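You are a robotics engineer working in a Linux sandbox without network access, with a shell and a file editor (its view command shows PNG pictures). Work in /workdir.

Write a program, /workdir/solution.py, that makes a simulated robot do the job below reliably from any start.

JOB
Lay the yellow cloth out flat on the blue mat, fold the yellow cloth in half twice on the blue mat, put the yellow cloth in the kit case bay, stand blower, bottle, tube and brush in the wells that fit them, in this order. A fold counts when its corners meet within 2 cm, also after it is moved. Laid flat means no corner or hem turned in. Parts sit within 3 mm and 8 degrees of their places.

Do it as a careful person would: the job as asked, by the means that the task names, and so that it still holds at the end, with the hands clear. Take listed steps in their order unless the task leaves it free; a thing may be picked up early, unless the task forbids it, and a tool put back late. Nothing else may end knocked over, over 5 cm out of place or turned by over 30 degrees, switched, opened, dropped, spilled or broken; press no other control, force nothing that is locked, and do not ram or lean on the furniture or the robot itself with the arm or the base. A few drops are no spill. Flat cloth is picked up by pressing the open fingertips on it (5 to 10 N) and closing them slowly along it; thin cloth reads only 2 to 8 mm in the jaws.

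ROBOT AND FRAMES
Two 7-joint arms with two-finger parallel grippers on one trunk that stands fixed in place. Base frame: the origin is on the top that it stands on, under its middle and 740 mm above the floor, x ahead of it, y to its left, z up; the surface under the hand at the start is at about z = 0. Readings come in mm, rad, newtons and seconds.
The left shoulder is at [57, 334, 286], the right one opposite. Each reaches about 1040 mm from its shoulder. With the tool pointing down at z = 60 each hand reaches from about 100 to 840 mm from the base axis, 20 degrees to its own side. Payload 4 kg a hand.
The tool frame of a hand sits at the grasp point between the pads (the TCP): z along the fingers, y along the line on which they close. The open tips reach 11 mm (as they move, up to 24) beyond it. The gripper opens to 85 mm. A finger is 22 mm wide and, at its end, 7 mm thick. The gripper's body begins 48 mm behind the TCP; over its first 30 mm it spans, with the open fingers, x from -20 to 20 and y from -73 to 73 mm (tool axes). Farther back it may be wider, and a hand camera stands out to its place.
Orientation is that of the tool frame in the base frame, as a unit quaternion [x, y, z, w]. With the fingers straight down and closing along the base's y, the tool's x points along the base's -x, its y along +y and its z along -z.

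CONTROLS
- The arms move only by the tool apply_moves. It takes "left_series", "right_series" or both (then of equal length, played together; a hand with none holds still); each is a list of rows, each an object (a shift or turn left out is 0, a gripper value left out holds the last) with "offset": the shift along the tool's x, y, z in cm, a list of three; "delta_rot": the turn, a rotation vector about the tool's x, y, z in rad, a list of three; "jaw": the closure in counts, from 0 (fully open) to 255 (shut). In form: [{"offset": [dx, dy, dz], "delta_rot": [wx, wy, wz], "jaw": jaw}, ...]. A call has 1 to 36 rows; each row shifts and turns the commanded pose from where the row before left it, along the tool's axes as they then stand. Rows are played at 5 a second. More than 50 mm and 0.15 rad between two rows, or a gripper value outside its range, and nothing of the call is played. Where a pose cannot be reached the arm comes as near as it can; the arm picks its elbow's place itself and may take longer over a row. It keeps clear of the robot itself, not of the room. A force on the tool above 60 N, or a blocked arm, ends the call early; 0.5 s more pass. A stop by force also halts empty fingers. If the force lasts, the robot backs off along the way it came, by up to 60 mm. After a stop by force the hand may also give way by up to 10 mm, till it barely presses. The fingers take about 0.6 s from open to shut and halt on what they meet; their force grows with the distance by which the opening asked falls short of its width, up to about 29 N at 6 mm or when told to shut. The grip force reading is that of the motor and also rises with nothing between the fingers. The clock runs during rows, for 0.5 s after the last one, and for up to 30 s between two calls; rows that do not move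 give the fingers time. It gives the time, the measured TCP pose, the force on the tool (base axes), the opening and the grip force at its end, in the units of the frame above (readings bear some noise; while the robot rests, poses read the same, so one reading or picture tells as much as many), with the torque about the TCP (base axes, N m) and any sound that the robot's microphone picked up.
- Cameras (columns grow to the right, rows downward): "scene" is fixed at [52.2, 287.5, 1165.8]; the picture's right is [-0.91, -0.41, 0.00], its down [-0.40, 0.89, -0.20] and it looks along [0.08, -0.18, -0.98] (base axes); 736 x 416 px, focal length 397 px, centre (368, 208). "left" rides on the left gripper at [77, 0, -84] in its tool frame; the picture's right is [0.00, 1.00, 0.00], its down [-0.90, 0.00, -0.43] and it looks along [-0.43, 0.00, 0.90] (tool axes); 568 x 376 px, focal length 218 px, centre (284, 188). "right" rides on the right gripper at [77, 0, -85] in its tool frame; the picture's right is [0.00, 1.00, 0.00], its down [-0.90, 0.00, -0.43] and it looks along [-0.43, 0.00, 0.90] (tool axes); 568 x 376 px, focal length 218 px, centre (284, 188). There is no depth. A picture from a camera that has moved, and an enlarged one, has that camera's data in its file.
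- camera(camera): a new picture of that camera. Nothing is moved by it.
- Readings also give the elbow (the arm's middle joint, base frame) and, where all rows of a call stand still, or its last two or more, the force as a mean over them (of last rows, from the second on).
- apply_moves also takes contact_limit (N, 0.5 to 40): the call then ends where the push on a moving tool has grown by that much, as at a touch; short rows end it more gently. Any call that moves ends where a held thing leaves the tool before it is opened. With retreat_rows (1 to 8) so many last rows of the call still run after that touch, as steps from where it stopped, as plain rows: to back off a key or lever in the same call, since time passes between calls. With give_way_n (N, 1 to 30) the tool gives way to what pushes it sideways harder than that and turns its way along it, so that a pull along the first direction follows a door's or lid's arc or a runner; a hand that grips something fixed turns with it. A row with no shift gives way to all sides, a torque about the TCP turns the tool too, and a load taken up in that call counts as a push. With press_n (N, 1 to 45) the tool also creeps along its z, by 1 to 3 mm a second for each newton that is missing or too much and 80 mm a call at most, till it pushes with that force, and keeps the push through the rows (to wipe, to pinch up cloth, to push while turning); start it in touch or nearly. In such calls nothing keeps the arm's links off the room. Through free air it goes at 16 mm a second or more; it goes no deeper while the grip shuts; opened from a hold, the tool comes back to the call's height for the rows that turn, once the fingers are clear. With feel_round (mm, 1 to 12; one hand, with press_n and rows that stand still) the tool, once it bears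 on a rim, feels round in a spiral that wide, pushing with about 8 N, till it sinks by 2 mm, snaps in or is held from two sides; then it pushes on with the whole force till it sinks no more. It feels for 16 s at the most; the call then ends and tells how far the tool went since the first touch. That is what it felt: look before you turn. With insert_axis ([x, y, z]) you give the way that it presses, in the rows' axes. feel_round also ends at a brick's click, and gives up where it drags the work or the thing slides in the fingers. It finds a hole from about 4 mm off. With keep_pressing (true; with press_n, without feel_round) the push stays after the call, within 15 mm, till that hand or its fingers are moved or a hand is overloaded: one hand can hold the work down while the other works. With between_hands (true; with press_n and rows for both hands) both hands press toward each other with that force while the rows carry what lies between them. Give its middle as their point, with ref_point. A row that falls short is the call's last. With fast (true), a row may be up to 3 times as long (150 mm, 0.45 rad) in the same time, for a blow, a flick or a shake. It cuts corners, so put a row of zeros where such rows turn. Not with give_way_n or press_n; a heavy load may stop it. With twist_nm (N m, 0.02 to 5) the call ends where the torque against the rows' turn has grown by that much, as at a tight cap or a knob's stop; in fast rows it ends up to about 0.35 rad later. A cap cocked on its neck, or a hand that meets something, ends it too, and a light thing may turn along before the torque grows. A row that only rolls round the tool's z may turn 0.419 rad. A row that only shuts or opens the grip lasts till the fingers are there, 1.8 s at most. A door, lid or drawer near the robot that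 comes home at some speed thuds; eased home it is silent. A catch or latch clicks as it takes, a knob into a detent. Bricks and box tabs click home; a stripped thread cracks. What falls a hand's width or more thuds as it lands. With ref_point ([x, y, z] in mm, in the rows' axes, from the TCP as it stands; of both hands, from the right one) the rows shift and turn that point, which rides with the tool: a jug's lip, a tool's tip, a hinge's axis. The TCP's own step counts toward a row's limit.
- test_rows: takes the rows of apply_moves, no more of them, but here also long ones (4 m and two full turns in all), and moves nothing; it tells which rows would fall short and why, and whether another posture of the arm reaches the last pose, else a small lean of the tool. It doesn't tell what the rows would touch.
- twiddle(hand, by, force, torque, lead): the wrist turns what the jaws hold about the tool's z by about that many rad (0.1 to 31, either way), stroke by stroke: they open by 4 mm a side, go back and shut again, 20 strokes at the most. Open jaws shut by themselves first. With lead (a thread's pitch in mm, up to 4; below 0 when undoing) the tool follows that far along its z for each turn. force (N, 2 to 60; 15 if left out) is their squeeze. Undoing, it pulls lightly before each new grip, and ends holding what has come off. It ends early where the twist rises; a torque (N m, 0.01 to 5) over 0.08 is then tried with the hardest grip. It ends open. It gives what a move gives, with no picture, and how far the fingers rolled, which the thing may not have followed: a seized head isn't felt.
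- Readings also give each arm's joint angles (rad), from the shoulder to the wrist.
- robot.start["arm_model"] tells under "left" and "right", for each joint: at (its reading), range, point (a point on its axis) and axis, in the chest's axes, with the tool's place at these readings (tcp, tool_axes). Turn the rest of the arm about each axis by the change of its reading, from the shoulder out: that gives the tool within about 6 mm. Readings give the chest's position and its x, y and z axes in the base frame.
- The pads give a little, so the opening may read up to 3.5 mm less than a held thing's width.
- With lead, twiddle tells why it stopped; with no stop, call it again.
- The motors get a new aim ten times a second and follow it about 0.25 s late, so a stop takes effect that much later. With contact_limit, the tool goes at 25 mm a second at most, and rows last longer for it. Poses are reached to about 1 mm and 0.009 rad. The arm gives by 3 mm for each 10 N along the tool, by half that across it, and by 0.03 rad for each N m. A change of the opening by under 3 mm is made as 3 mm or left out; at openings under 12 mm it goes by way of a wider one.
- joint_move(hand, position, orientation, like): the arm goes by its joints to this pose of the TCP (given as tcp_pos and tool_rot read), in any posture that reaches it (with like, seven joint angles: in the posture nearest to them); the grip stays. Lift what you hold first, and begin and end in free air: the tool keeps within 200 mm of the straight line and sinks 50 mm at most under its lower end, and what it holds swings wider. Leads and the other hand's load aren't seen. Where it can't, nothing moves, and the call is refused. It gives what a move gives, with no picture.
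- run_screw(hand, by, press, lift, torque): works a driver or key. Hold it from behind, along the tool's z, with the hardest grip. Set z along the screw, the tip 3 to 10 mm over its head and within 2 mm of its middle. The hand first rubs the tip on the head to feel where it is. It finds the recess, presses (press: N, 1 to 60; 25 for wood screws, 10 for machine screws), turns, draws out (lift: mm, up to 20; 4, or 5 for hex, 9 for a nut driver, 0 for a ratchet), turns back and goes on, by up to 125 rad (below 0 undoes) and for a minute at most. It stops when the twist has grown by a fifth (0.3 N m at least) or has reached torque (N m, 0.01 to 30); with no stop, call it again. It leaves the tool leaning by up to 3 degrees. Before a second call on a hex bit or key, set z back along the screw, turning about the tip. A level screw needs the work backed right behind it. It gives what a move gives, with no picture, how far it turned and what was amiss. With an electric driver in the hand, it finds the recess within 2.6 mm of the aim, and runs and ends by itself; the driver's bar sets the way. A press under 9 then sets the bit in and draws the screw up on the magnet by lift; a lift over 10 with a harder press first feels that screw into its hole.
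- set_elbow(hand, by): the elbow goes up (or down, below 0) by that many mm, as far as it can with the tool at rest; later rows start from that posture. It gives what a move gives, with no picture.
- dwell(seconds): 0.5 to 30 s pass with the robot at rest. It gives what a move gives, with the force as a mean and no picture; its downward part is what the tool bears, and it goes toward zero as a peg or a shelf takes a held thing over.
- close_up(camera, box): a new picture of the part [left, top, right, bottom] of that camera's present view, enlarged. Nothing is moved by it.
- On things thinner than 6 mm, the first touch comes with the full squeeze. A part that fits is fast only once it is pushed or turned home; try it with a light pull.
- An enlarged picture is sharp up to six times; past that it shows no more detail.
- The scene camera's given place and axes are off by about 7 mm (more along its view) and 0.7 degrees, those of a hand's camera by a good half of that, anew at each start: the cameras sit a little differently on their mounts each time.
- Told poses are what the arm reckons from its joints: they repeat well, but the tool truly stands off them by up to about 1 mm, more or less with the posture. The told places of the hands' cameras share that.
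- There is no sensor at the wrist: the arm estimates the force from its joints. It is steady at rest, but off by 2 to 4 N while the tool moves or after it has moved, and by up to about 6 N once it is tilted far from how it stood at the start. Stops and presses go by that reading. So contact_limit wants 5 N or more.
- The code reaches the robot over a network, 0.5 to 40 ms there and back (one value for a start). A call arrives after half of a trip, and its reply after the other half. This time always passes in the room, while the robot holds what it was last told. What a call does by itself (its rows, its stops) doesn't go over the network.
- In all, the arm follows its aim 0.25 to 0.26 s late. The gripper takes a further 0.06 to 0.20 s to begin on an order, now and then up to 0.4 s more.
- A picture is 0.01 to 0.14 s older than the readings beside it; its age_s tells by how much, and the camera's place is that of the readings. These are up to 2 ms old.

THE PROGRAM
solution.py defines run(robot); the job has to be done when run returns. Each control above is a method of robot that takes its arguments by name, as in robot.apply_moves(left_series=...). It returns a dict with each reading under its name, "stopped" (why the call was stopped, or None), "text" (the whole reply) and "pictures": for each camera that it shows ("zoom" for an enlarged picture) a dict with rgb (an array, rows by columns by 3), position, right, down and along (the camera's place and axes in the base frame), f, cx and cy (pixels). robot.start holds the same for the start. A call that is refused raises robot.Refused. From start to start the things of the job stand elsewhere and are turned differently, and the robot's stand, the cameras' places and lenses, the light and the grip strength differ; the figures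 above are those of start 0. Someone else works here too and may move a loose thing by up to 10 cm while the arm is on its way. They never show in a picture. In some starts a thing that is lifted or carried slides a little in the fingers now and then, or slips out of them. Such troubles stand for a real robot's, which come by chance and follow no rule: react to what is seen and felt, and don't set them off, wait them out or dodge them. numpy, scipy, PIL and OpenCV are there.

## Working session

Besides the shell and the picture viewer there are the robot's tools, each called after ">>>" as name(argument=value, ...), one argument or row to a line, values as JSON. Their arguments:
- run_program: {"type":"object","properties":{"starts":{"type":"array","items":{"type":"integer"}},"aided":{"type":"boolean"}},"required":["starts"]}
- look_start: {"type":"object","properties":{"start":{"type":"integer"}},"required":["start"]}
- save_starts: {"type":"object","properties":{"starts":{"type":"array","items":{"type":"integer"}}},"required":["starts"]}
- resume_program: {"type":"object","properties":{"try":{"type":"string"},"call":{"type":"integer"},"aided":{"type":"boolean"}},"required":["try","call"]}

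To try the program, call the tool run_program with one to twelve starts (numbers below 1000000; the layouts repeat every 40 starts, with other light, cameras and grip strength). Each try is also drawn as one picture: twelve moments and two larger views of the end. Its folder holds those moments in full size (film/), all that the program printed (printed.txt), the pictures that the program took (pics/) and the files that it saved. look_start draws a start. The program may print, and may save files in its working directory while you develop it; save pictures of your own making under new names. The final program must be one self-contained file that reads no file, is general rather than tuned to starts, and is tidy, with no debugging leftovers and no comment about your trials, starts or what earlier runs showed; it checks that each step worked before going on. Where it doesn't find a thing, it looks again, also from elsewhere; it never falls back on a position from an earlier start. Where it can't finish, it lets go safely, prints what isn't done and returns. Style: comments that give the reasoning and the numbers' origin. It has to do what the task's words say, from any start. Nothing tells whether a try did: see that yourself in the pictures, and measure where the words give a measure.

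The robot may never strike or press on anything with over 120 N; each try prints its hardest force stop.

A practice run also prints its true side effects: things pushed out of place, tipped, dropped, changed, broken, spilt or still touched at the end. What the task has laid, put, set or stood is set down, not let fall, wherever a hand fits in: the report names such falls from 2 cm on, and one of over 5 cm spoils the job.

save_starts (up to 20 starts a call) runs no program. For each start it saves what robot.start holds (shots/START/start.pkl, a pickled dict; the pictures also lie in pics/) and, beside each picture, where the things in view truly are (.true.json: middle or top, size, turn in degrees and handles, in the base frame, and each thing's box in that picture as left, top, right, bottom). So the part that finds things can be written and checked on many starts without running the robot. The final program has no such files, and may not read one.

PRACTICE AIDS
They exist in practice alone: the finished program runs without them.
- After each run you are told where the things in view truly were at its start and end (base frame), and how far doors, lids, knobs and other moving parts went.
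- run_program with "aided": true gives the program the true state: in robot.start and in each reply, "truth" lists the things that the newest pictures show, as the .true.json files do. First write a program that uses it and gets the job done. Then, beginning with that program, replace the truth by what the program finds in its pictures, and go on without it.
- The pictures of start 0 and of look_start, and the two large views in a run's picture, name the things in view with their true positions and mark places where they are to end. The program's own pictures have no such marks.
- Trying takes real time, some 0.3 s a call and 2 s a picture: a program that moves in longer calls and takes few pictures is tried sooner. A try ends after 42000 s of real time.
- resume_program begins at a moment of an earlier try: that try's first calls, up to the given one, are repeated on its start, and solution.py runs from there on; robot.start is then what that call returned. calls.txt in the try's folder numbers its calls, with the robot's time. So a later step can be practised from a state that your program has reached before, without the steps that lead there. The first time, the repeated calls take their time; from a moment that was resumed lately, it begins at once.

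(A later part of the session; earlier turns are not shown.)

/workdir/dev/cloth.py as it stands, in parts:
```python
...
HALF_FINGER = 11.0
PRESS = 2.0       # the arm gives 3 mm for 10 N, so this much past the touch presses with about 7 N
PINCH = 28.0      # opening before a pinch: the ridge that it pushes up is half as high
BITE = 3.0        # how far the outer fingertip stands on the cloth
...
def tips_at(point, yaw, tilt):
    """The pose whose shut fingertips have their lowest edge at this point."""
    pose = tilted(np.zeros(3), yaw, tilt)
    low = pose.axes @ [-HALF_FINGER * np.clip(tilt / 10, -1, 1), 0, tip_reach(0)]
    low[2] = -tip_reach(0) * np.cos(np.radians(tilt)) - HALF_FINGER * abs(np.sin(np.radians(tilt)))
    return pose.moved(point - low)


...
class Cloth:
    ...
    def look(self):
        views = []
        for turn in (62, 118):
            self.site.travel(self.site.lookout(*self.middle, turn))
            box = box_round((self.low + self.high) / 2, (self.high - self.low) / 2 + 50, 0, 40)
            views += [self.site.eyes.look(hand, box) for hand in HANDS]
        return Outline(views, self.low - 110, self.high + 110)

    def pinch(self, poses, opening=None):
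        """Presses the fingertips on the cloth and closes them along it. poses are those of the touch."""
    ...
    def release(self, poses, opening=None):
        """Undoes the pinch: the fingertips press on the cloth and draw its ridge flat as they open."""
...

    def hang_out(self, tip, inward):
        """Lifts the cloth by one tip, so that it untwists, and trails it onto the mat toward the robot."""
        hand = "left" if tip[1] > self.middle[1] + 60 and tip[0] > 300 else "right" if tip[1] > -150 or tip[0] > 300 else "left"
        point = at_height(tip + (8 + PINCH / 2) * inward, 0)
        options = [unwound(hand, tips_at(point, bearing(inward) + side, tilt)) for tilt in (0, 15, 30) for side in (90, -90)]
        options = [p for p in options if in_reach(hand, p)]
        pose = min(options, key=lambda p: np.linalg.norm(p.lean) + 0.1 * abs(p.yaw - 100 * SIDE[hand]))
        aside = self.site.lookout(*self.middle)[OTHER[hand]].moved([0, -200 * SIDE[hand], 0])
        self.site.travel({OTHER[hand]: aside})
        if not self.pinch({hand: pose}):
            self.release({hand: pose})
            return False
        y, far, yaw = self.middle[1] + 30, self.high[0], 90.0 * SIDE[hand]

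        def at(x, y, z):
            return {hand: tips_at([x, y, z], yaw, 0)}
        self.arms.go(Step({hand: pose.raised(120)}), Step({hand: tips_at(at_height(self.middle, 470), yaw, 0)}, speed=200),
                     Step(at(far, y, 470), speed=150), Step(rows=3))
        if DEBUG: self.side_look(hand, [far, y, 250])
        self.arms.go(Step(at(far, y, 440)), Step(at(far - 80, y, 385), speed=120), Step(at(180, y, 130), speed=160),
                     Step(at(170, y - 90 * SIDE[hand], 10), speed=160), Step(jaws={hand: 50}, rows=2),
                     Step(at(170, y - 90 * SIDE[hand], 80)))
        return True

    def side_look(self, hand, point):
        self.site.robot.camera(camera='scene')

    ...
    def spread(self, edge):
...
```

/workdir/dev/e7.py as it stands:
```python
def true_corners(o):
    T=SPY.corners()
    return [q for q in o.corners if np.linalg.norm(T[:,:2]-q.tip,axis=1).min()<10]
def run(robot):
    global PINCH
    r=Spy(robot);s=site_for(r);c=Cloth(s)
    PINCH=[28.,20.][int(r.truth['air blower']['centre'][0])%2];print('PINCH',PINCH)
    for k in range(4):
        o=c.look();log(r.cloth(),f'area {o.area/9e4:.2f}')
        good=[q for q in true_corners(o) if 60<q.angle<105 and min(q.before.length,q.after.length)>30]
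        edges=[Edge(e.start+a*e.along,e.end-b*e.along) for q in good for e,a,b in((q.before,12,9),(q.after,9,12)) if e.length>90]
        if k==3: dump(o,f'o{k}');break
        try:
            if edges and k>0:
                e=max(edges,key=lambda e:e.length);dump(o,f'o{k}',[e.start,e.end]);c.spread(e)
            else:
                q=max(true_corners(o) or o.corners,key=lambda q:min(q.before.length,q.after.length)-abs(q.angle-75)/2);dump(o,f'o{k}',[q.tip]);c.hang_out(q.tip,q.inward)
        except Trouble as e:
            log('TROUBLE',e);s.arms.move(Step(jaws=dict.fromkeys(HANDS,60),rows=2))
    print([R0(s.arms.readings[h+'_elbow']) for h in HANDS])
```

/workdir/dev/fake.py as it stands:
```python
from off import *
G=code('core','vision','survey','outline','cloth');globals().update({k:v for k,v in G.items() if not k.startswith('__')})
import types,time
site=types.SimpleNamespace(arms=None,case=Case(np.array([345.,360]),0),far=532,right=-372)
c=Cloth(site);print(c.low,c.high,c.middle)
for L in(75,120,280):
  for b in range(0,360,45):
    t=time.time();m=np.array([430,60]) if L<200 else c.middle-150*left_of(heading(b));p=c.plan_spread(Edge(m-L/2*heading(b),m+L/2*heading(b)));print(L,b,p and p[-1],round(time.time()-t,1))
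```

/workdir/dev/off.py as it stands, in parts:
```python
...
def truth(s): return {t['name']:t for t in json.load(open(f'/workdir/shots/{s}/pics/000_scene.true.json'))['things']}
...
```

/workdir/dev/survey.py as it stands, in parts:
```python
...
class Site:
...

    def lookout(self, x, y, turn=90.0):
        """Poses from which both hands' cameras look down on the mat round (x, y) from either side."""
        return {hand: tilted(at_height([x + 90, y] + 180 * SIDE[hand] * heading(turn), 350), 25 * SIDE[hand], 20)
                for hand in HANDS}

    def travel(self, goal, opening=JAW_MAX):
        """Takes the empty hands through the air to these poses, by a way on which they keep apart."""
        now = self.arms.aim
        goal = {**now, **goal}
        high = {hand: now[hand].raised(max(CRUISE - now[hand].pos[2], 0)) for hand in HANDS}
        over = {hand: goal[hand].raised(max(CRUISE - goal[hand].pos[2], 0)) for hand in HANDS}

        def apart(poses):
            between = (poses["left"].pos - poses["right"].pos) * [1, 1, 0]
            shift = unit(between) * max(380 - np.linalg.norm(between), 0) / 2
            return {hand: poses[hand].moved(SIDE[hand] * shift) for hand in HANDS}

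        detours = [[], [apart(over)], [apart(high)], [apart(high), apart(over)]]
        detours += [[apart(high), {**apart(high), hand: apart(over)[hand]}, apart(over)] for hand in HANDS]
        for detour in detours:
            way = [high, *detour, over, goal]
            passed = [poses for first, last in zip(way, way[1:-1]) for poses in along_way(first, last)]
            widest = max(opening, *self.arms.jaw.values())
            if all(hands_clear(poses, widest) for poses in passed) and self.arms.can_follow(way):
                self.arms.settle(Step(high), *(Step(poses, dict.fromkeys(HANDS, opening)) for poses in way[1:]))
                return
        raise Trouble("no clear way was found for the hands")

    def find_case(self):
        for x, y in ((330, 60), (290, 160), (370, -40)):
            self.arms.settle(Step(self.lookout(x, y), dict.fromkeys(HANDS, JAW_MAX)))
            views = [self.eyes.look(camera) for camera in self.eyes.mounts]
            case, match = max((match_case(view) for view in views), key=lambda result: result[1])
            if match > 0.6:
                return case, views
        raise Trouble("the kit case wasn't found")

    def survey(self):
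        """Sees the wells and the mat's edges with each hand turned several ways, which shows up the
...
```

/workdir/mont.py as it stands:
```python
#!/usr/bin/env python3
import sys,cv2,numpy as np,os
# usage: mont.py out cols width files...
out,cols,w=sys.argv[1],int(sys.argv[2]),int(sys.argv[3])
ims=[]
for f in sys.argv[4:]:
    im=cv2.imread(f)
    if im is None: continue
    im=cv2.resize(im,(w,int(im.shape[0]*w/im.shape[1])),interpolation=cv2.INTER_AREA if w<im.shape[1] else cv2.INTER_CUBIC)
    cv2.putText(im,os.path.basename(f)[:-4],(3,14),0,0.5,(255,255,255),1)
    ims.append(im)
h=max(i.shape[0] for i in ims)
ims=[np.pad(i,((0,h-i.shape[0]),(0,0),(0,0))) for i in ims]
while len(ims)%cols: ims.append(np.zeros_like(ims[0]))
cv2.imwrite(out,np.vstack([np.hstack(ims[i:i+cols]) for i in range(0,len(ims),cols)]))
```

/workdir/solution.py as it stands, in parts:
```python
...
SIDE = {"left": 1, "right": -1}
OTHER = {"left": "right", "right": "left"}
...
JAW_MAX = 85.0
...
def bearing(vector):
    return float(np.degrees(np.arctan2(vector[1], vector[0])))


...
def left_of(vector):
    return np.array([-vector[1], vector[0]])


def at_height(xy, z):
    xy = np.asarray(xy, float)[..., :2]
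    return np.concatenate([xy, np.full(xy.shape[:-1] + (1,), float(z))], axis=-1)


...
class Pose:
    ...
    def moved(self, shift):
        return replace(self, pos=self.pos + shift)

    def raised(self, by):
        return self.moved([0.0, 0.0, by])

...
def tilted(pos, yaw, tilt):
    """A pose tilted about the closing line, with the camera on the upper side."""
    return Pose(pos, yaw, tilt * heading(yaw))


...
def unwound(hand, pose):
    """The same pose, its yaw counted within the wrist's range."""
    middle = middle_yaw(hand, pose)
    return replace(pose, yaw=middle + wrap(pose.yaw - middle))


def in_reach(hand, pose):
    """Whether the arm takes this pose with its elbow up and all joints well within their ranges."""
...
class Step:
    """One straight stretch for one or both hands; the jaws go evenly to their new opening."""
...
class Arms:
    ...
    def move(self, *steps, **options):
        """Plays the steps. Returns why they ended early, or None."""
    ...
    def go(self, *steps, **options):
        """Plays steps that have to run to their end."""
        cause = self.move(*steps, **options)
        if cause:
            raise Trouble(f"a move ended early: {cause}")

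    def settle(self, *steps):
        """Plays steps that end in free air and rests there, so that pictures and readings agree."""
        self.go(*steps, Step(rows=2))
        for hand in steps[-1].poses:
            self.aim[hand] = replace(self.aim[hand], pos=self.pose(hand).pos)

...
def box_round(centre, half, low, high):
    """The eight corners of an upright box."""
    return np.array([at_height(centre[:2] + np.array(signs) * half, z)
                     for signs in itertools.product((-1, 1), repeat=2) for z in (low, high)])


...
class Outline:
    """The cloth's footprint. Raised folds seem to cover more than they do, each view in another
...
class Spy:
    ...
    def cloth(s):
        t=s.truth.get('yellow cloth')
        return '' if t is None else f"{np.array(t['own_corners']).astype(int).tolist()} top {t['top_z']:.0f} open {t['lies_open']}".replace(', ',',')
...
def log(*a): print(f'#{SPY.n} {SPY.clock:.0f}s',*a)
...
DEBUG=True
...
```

>>> run_program(
  starts=[19,9,14],
  aided=true,
)

```text
start 19: the program ran to its end; ended at 127 s after 95 calls; force stops 0; side effects: none; picture: runs/012_start19/film.png
truly, at the start (base frame, mm): yellow cloth middle [232.0, 46.0, 17.0], its own corners [[283.0, -97.0, 1.0], [231.0, 4.0, 1.0], [234.0, 138.0, 1.0], [238.0, 13.0, 49.0]], 24% lying open; blue mat top [235.0, 60.0, 0.0], turned 90.0 degrees; kit case bay top [377.0, 360.0, 4.0], turned 90.0 degrees; air blower middle [385.0, -205.0, 58.0], turned -162.0 degrees; lens fluid bottle middle [161.0, -302.0, 40.0], turned -24.0 degrees; swab tube middle [178.0, -149.0, 40.0], turned -163.0 degrees; lens brush middle [298.0, -253.0, 37.0], turned 70.0 degrees; kit case middle [345.0, 360.0, 14.0], turned 90.0 degrees
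truly, at the end (base frame, mm): yellow cloth middle [239.0, 35.0, 13.0], its own corners [[296.0, -118.0, 1.0], [233.0, -5.0, 1.0], [232.0, 136.0, 1.0], [252.0, 10.0, 25.0]], 27% lying open; blue mat top [235.0, 60.0, 0.0], turned 90.0 degrees; kit case bay top [377.0, 360.0, 4.0], turned 90.0 degrees; air blower middle [385.0, -205.0, 58.0], turned -162.0 degrees; lens fluid bottle middle [161.0, -302.0, 40.0], turned -24.0 degrees; swab tube middle [178.0, -149.0, 40.0], turned -163.0 degrees; lens brush middle [298.0, -253.0, 37.0], turned 70.0 degrees; kit case middle [345.0, 360.0, 14.0], turned 90.0 degrees
truly, parts that move: brown shipping box lid flap turns from 90 (shut) to 0 (open) degrees: 0 at the start, 0 to 0 on the way, 0 at the end; brown shipping box lid turns from 90 (shut) to 0 (open) degrees: 0 at the start, 0 to 0 on the way, 0 at the end; brown shipping box right lid wing turns from 90 (shut) to 0 (open) degrees: 0 at the start, 0 to 0 on the way, 0 at the end; brown shipping box left lid wing turns from 90 (shut) to 0 (open) degrees: 0 at the start, 0 to 0 on the way, 0 at the end
diag 20 8 2 5 | F 11.0 9.5 w 19.9 0.0 0.0 grip 31.4 corner z 1.0
diag 28 8 2 5 | F 10.0 11.6 w 27.9 0.0 0.0 grip 31.5 corner z 1.0
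edge 20 3 2 5 | F 13.5 11.3 w 19.5 2.1 1.7 grip 7.0 corner z 28.0
edge 28 3 2 5 | F 12.2 13.2 w 28.3 1.7 1.7 grip 38.8 corner z 22.0
edge 28 -4 2 5 | F 13.5 13.5 w 28.3 2.1 1.7 grip 38.1 corner z 23.0
edge 40 3 2 5 | F 12.1 12.6 w 40.3 2.3 2.3 grip 38.4 corner z 16.0
edge 28 3 1 10 | F 11.6 11.3 w 27.9 1.7 1.7 grip 21.4 corner z 23.0
edge 28 3 3.5 10 | F 19.6 16.0 w 27.9 1.7 1.7 grip 38.1 corner z 23.0

start 9: the program ran to its end; ended at 144 s after 95 calls; force stops 0; side effects: none; picture: runs/012_start9/film.png
truly, at the start (base frame, mm): yellow cloth middle [304.0, 16.0, 18.0], its own corners [[306.0, -109.0, 1.0], [266.0, -16.0, 11.0], [333.0, 63.0, 2.0], [362.0, 23.0, 50.0]], 22% lying open; blue mat top [235.0, 60.0, 0.0], turned 90.0 degrees; kit case bay top [377.0, 360.0, 4.0], turned 90.0 degrees; air blower middle [147.0, -138.0, 58.0], turned 155.0 degrees; lens fluid bottle middle [365.0, -323.0, 40.0], turned 116.0 degrees; swab tube middle [263.0, -244.0, 40.0], turned -110.0 degrees; lens brush middle [350.0, -198.0, 37.0], turned 56.0 degrees; kit case middle [345.0, 360.0, 14.0], turned 90.0 degrees
truly, at the end (base frame, mm): yellow cloth middle [305.0, 9.0, 13.0], its own corners [[299.0, -137.0, 1.0], [264.0, -20.0, 12.0], [333.0, 63.0, 2.0], [344.0, -44.0, 21.0]], 26% lying open; blue mat top [235.0, 60.0, 0.0], turned 90.0 degrees; kit case bay top [377.0, 360.0, 4.0], turned 90.0 degrees; air blower middle [147.0, -138.0, 58.0], turned 155.0 degrees; lens fluid bottle middle [365.0, -323.0, 40.0], turned 116.0 degrees; swab tube middle [263.0, -244.0, 40.0], turned -110.0 degrees; lens brush middle [350.0, -198.0, 37.0], turned 56.0 degrees; kit case middle [345.0, 360.0, 14.0], turned 90.0 degrees
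truly, parts that move: brown shipping box lid flap turns from 90 (shut) to 0 (open) degrees: 0 at the start, 0 to 0 on the way, 0 at the end; brown shipping box lid turns from 90 (shut) to 0 (open) degrees: 0 at the start, 0 to 0 on the way, 0 at the end; brown shipping box right lid wing turns from 90 (shut) to 0 (open) degrees: 0 at the start, 0 to 0 on the way, 0 at the end; brown shipping box left lid wing turns from 90 (shut) to 0 (open) degrees: 0 at the start, 0 to 0 on the way, 0 at the end
diag 20 8 2 5 | F 10.7 7.3 w 19.9 0.0 0.0 grip 1.1 corner z 2.0
diag 28 8 2 5 | F 9.1 9.2 w 28.8 0.0 0.0 grip 17.6 corner z 4.0
edge 20 3 2 5 | F 11.3 10.0 w 20.4 1.7 1.7 grip 5.6 corner z 28.0
edge 28 3 2 5 | F 9.5 9.0 w 28.3 2.1 2.1 grip 21.4 corner z 17.0
edge 28 -4 2 5 | F 13.0 11.3 w 28.8 6.3 2.1 grip 2.0 corner z 25.0
edge 40 3 2 5 | F 10.6 11.1 w 40.7 2.3 2.3 grip 21.6 corner z 11.0
edge 28 3 1 10 | F 10.9 10.8 w 27.9 2.1 2.1 grip 22.8 corner z 13.0
edge 28 3 3.5 10 | F 17.9 16.9 w 28.8 3.6 2.1 grip 3.3 corner z 22.0

start 14: the program ran to its end; ended at 132 s after 99 calls; force stops 0; side effects: none; picture: runs/012_start14/film.png
truly, at the start (base frame, mm): yellow cloth middle [241.0, 30.0, 20.0], its own corners [[245.0, -88.0, 1.0], [227.0, 0.0, 11.0], [276.0, 157.0, 1.0], [225.0, 10.0, 47.0]], 19% lying open; blue mat top [235.0, 60.0, 0.0], turned 90.0 degrees; kit case bay top [377.0, 360.0, 4.0], turned 90.0 degrees; air blower middle [390.0, -135.0, 58.0], turned 34.0 degrees; lens fluid bottle middle [441.0, -220.0, 40.0], turned 33.0 degrees; swab tube middle [324.0, -277.0, 40.0], turned 137.0 degrees; lens brush middle [232.0, -165.0, 37.0], turned 56.0 degrees; kit case middle [345.0, 360.0, 14.0], turned 90.0 degrees
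truly, at the end (base frame, mm): yellow cloth middle [245.0, 29.0, 11.0], its own corners [[261.0, -111.0, 2.0], [227.0, 6.0, 10.0], [279.0, 167.0, 1.0], [224.0, 2.0, 27.0]], 23% lying open; blue mat top [235.0, 60.0, 0.0], turned 90.0 degrees; kit case bay top [377.0, 360.0, 4.0], turned 90.0 degrees; air blower middle [390.0, -135.0, 58.0], turned 34.0 degrees; lens fluid bottle middle [441.0, -220.0, 40.0], turned 33.0 degrees; swab tube middle [324.0, -277.0, 40.0], turned 137.0 degrees; lens brush middle [232.0, -165.0, 37.0], turned 56.0 degrees; kit case middle [345.0, 360.0, 14.0], turned 90.0 degrees
truly, parts that move: brown shipping box lid flap turns from 90 (shut) to 0 (open) degrees: 0 at the start, 0 to 0 on the way, 0 at the end; brown shipping box lid turns from 90 (shut) to 0 (open) degrees: 0 at the start, 0 to 0 on the way, 0 at the end; brown shipping box right lid wing turns from 90 (shut) to 0 (open) degrees: 0 at the start, 0 to 0 on the way, 0 at the end; brown shipping box left lid wing turns from 90 (shut) to 0 (open) degrees: 0 at the start, 0 to 0 on the way, 0 at the end
diag 20 8 2 5 | F 16.0 12.6 w 20.5 1.5 1.5 grip 29.5 corner z 2.0
diag 28 8 2 5 | F 9.6 9.4 w 28.9 6.5 2.7 grip 5.9 corner z 1.0
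edge 20 3 2 5 | F 15.8 12.6 w 21.3 0.0 0.0 grip 24.6 corner z 1.0
edge 28 3 2 5 | F 11.9 9.0 w 29.3 0.0 0.0 grip 22.6 corner z 1.0
edge 28 -4 2 5 | F 12.2 14.0 w 28.9 1.9 1.9 grip 29.3 corner z 16.0
edge 40 3 2 5 | F 11.4 13.7 w 40.7 0.0 0.0 grip 23.4 corner z 1.0
edge 28 3 1 10 | F 10.8 10.8 w 28.9 1.5 1.5 grip 17.3 corner z 4.0
edge 28 3 3.5 10 | F 12.8 14.1 w 28.9 2.7 2.3 grip 29.5 corner z 19.0
```

```bash
cd /workdir; ./mont.py pics/a.png 8 235 $(for s in 19 14; do for p in a b c d; do for k in 0 1 2 3 4 5 6 7; do echo runs/012_start$s/t$k$p.png; done; done; done)
```

```text
(no output)
```

View /workdir/pics/a.png

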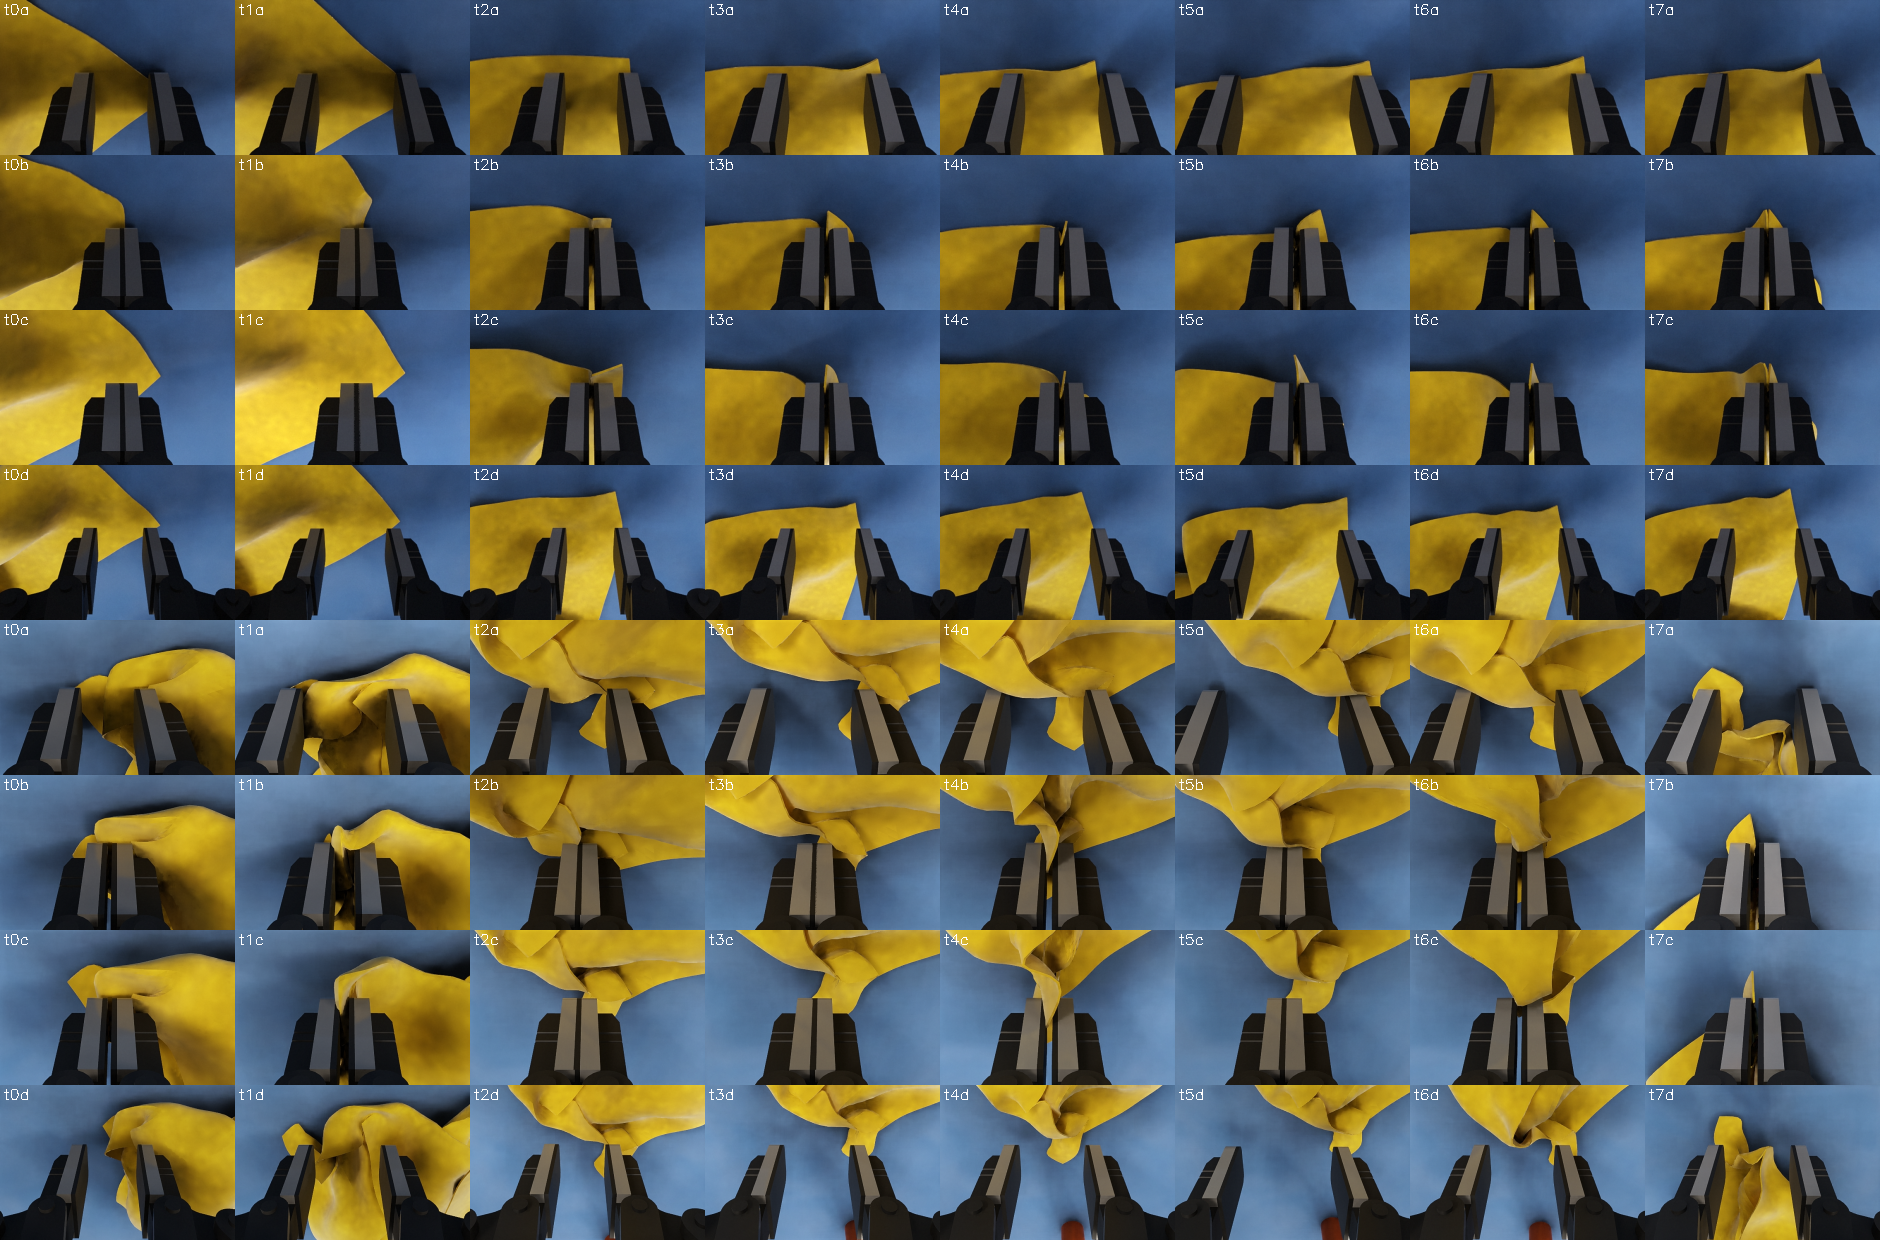

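```bash
cd /workdir/dev
python3 - <<'EOF'
s=open('survey.py').read()
a=s.index('    def lookout(');b=s.index('    def travel')
s=s[:a]+'''    def lookout(self, middle, stagger=0.0):
        """Poses from which the cameras look down on the mat round middle from either side. Each sees
        420 mm toward the other and 60 the other way, where its fingers begin."""
        return {hand: tilted(at_height(middle + SIDE[hand] * np.array([stagger, 205.0]), 380), 90 * SIDE[hand], 25)
                for hand in HANDS}

'''+s[b:]
s=s.replace('''        for x, y in ((330, 60), (290, 160), (370, -40)):
            self.arms.settle(Step(self.lookout(x, y), dict.fromkeys(HANDS, JAW_MAX)))
''','''        for x, y in ((420, 60), (380, 160), (460, -40)):
            self.travel({hand: tilted([x, y + 140 * SIDE[hand], 330], 30 * SIDE[hand], 25) for hand in HANDS})
''')
open('survey.py','w').write(s)
s=open('cloth.py').read()
s=s.replace("PRESS = 2.0       # the arm gives 3 mm for 10 N, so this much past the touch presses with about 7 N","PRESS = 0.8       # the arm gives 3 mm for 10 N: this and the cloth's 1.7 mm press with about 8 N")
s=s.replace("PINCH = 28.0 ","PINCH = 26.0 ")
s=s.replace('''        for turn in (62, 118):
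            self.site.travel(self.site.lookout(*self.middle, turn))
            box = box_round((self.low + self.high) / 2, (self.high - self.low) / 2 + 50, 0, 40)
            views += [self.site.eyes.look(hand, box) for hand in HANDS]
        return Outline(views, self.low - 110, self.high + 110)
''','''        box = None
        for stagger in (90, -90):
            self.site.travel(self.site.lookout(self.middle - [20, 0], stagger))
            if box is None:
                line = Outline([self.site.eyes.look(hand) for hand in HANDS], self.low - 150, self.high + 110).line
                low, high = line.min(axis=0) - 30, line.max(axis=0) + 30
                box = box_round((low + high) / 2, (high - low) / 2, 0, 20)
            views += [self.site.eyes.look(hand, box) for hand in HANDS]
        return Outline(views, low, high)
''')
a=s.index('    def hang_out');b=s.index('    def side_look')
s=s[:a]+'''    def hang_out(self, corner):
        """Lifts the cloth by one tip, so that it untwists, and trails it onto the mat toward the robot."""
        if VARIANT:
            edge = max(corner.before, corner.after, key=lambda edge: edge.length)
            closing, opening = edge.inward, 32.0
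            point = corner.tip + 14 * (edge.along if edge is corner.after else -edge.along) + (BITE + opening / 2) * closing
        else:
            closing, opening = left_of(corner.inward), 40.0
            point = corner.tip + 20 * corner.inward
        options = [(hand, unwound(hand, tips_at(at_height(point, 0), bearing(closing) + side, tilt)))
                   for hand in HANDS for tilt in (0, 15, 30) for side in (90, -90)]
        hand, pose = min((option for option in options if in_reach(*option)),
                         key=lambda o: np.linalg.norm(o[1].lean) + 0.1 * abs(o[1].yaw - 100 * SIDE[o[0]]) - 0.05 * SIDE[o[0]] * point[1])
        aside = self.site.lookout(self.middle)[OTHER[hand]].moved([0, -180 * SIDE[hand], 0])
        self.site.travel({OTHER[hand]: aside})
        if not self.pinch({hand: pose}, opening):
            self.release({hand: pose}, opening)
            return False
        y, far, yaw = self.middle[1], self.high[0] - 10, 70.0 * SIDE[hand]

        def at(x, y, z, tilt):
            return {hand: tips_at([x, y, z], yaw, tilt * 1.0)}
        yaw = 120.0 * SIDE[hand]
        self.arms.go(Step({hand: pose.raised(120)}), Step(at(*self.middle, 460, 45), speed=200),
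                     Step(at(far, y, 460, 45), speed=150), Step(rows=3))
        if DEBUG: self.side_look(OTHER[hand], [far, y, 230])
        self.arms.go(Step(at(far, y, 435, 45)), Step(at(far - 80, y, 385, 40), speed=120), Step(at(190, y, 140, 10), speed=160),
                     Step(at(180, y - 90 * SIDE[hand], 15, 10), speed=160), Step(jaws={hand: 50}, rows=2),
                     Step(at(180, y - 90 * SIDE[hand], 80, 10)))
        return True

'''+s[b:]
s=s.replace("        self.site.robot.camera(camera='scene')","""        if hand:
            self.arms.move(Step({hand: tilted([point[0] - 60, point[1] + 330 * SIDE[hand], 230], 100 * SIDE[hand], 100)}))
            self.site.robot.camera(camera=hand)
            self.arms.move(Step({hand: self.site.lookout(self.middle)[hand].moved([0, 180 * SIDE[hand], 0])}))""")
open('cloth.py','w').write(s)
s=open('e7.py').read()
s=s.replace("global PINCH","global VARIANT").replace("PINCH=[28.,20.][int(r.truth['air blower']['centre'][0])%2];print('PINCH',PINCH)","VARIANT=int(r.truth['air blower']['centre'][1])%2;print('VARIANT',VARIANT)")
s=s.replace("c.hang_out(q.tip,q.inward)","c.hang_out(q)").replace("c.spread(e)","c.spread(e) or c.hang_out(good[0])").replace("range(4)","range(5)").replace("k==3","k==4")
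s=s.replace("log(r.cloth(),f'area {o.area/9e4:.2f}')","log(f'area {o.area/9e4:.2f}')")
open('e7.py','w').write(s)
EOF
../mk core vision survey outline cloth spy e7; python3 fake.py | awk 'NR>1{print $1,$2,$3,$4}' | tr '\n' ';'
```

```text
75 0 None 0.4;75 45 dir 0;75 90 dir 0;75 135 dir 0;75 180 None 0.4;75 225 None 0.2;75 270 None 0.3;75 315 None 0.2;120 0 dir 0;120 45 dir 0;120 90 dir 0;120 135 dir 0;120 180 dir 90;120 225 dir 90;120 270 dir 180;120 315 dir 90;280 0 dir 0;280 45 dir 0;280 90 dir 0;280 135 dir 0;280 180 dir 0;280 225 dir 180;280 270 dir 180;280 315 dir 180;
```

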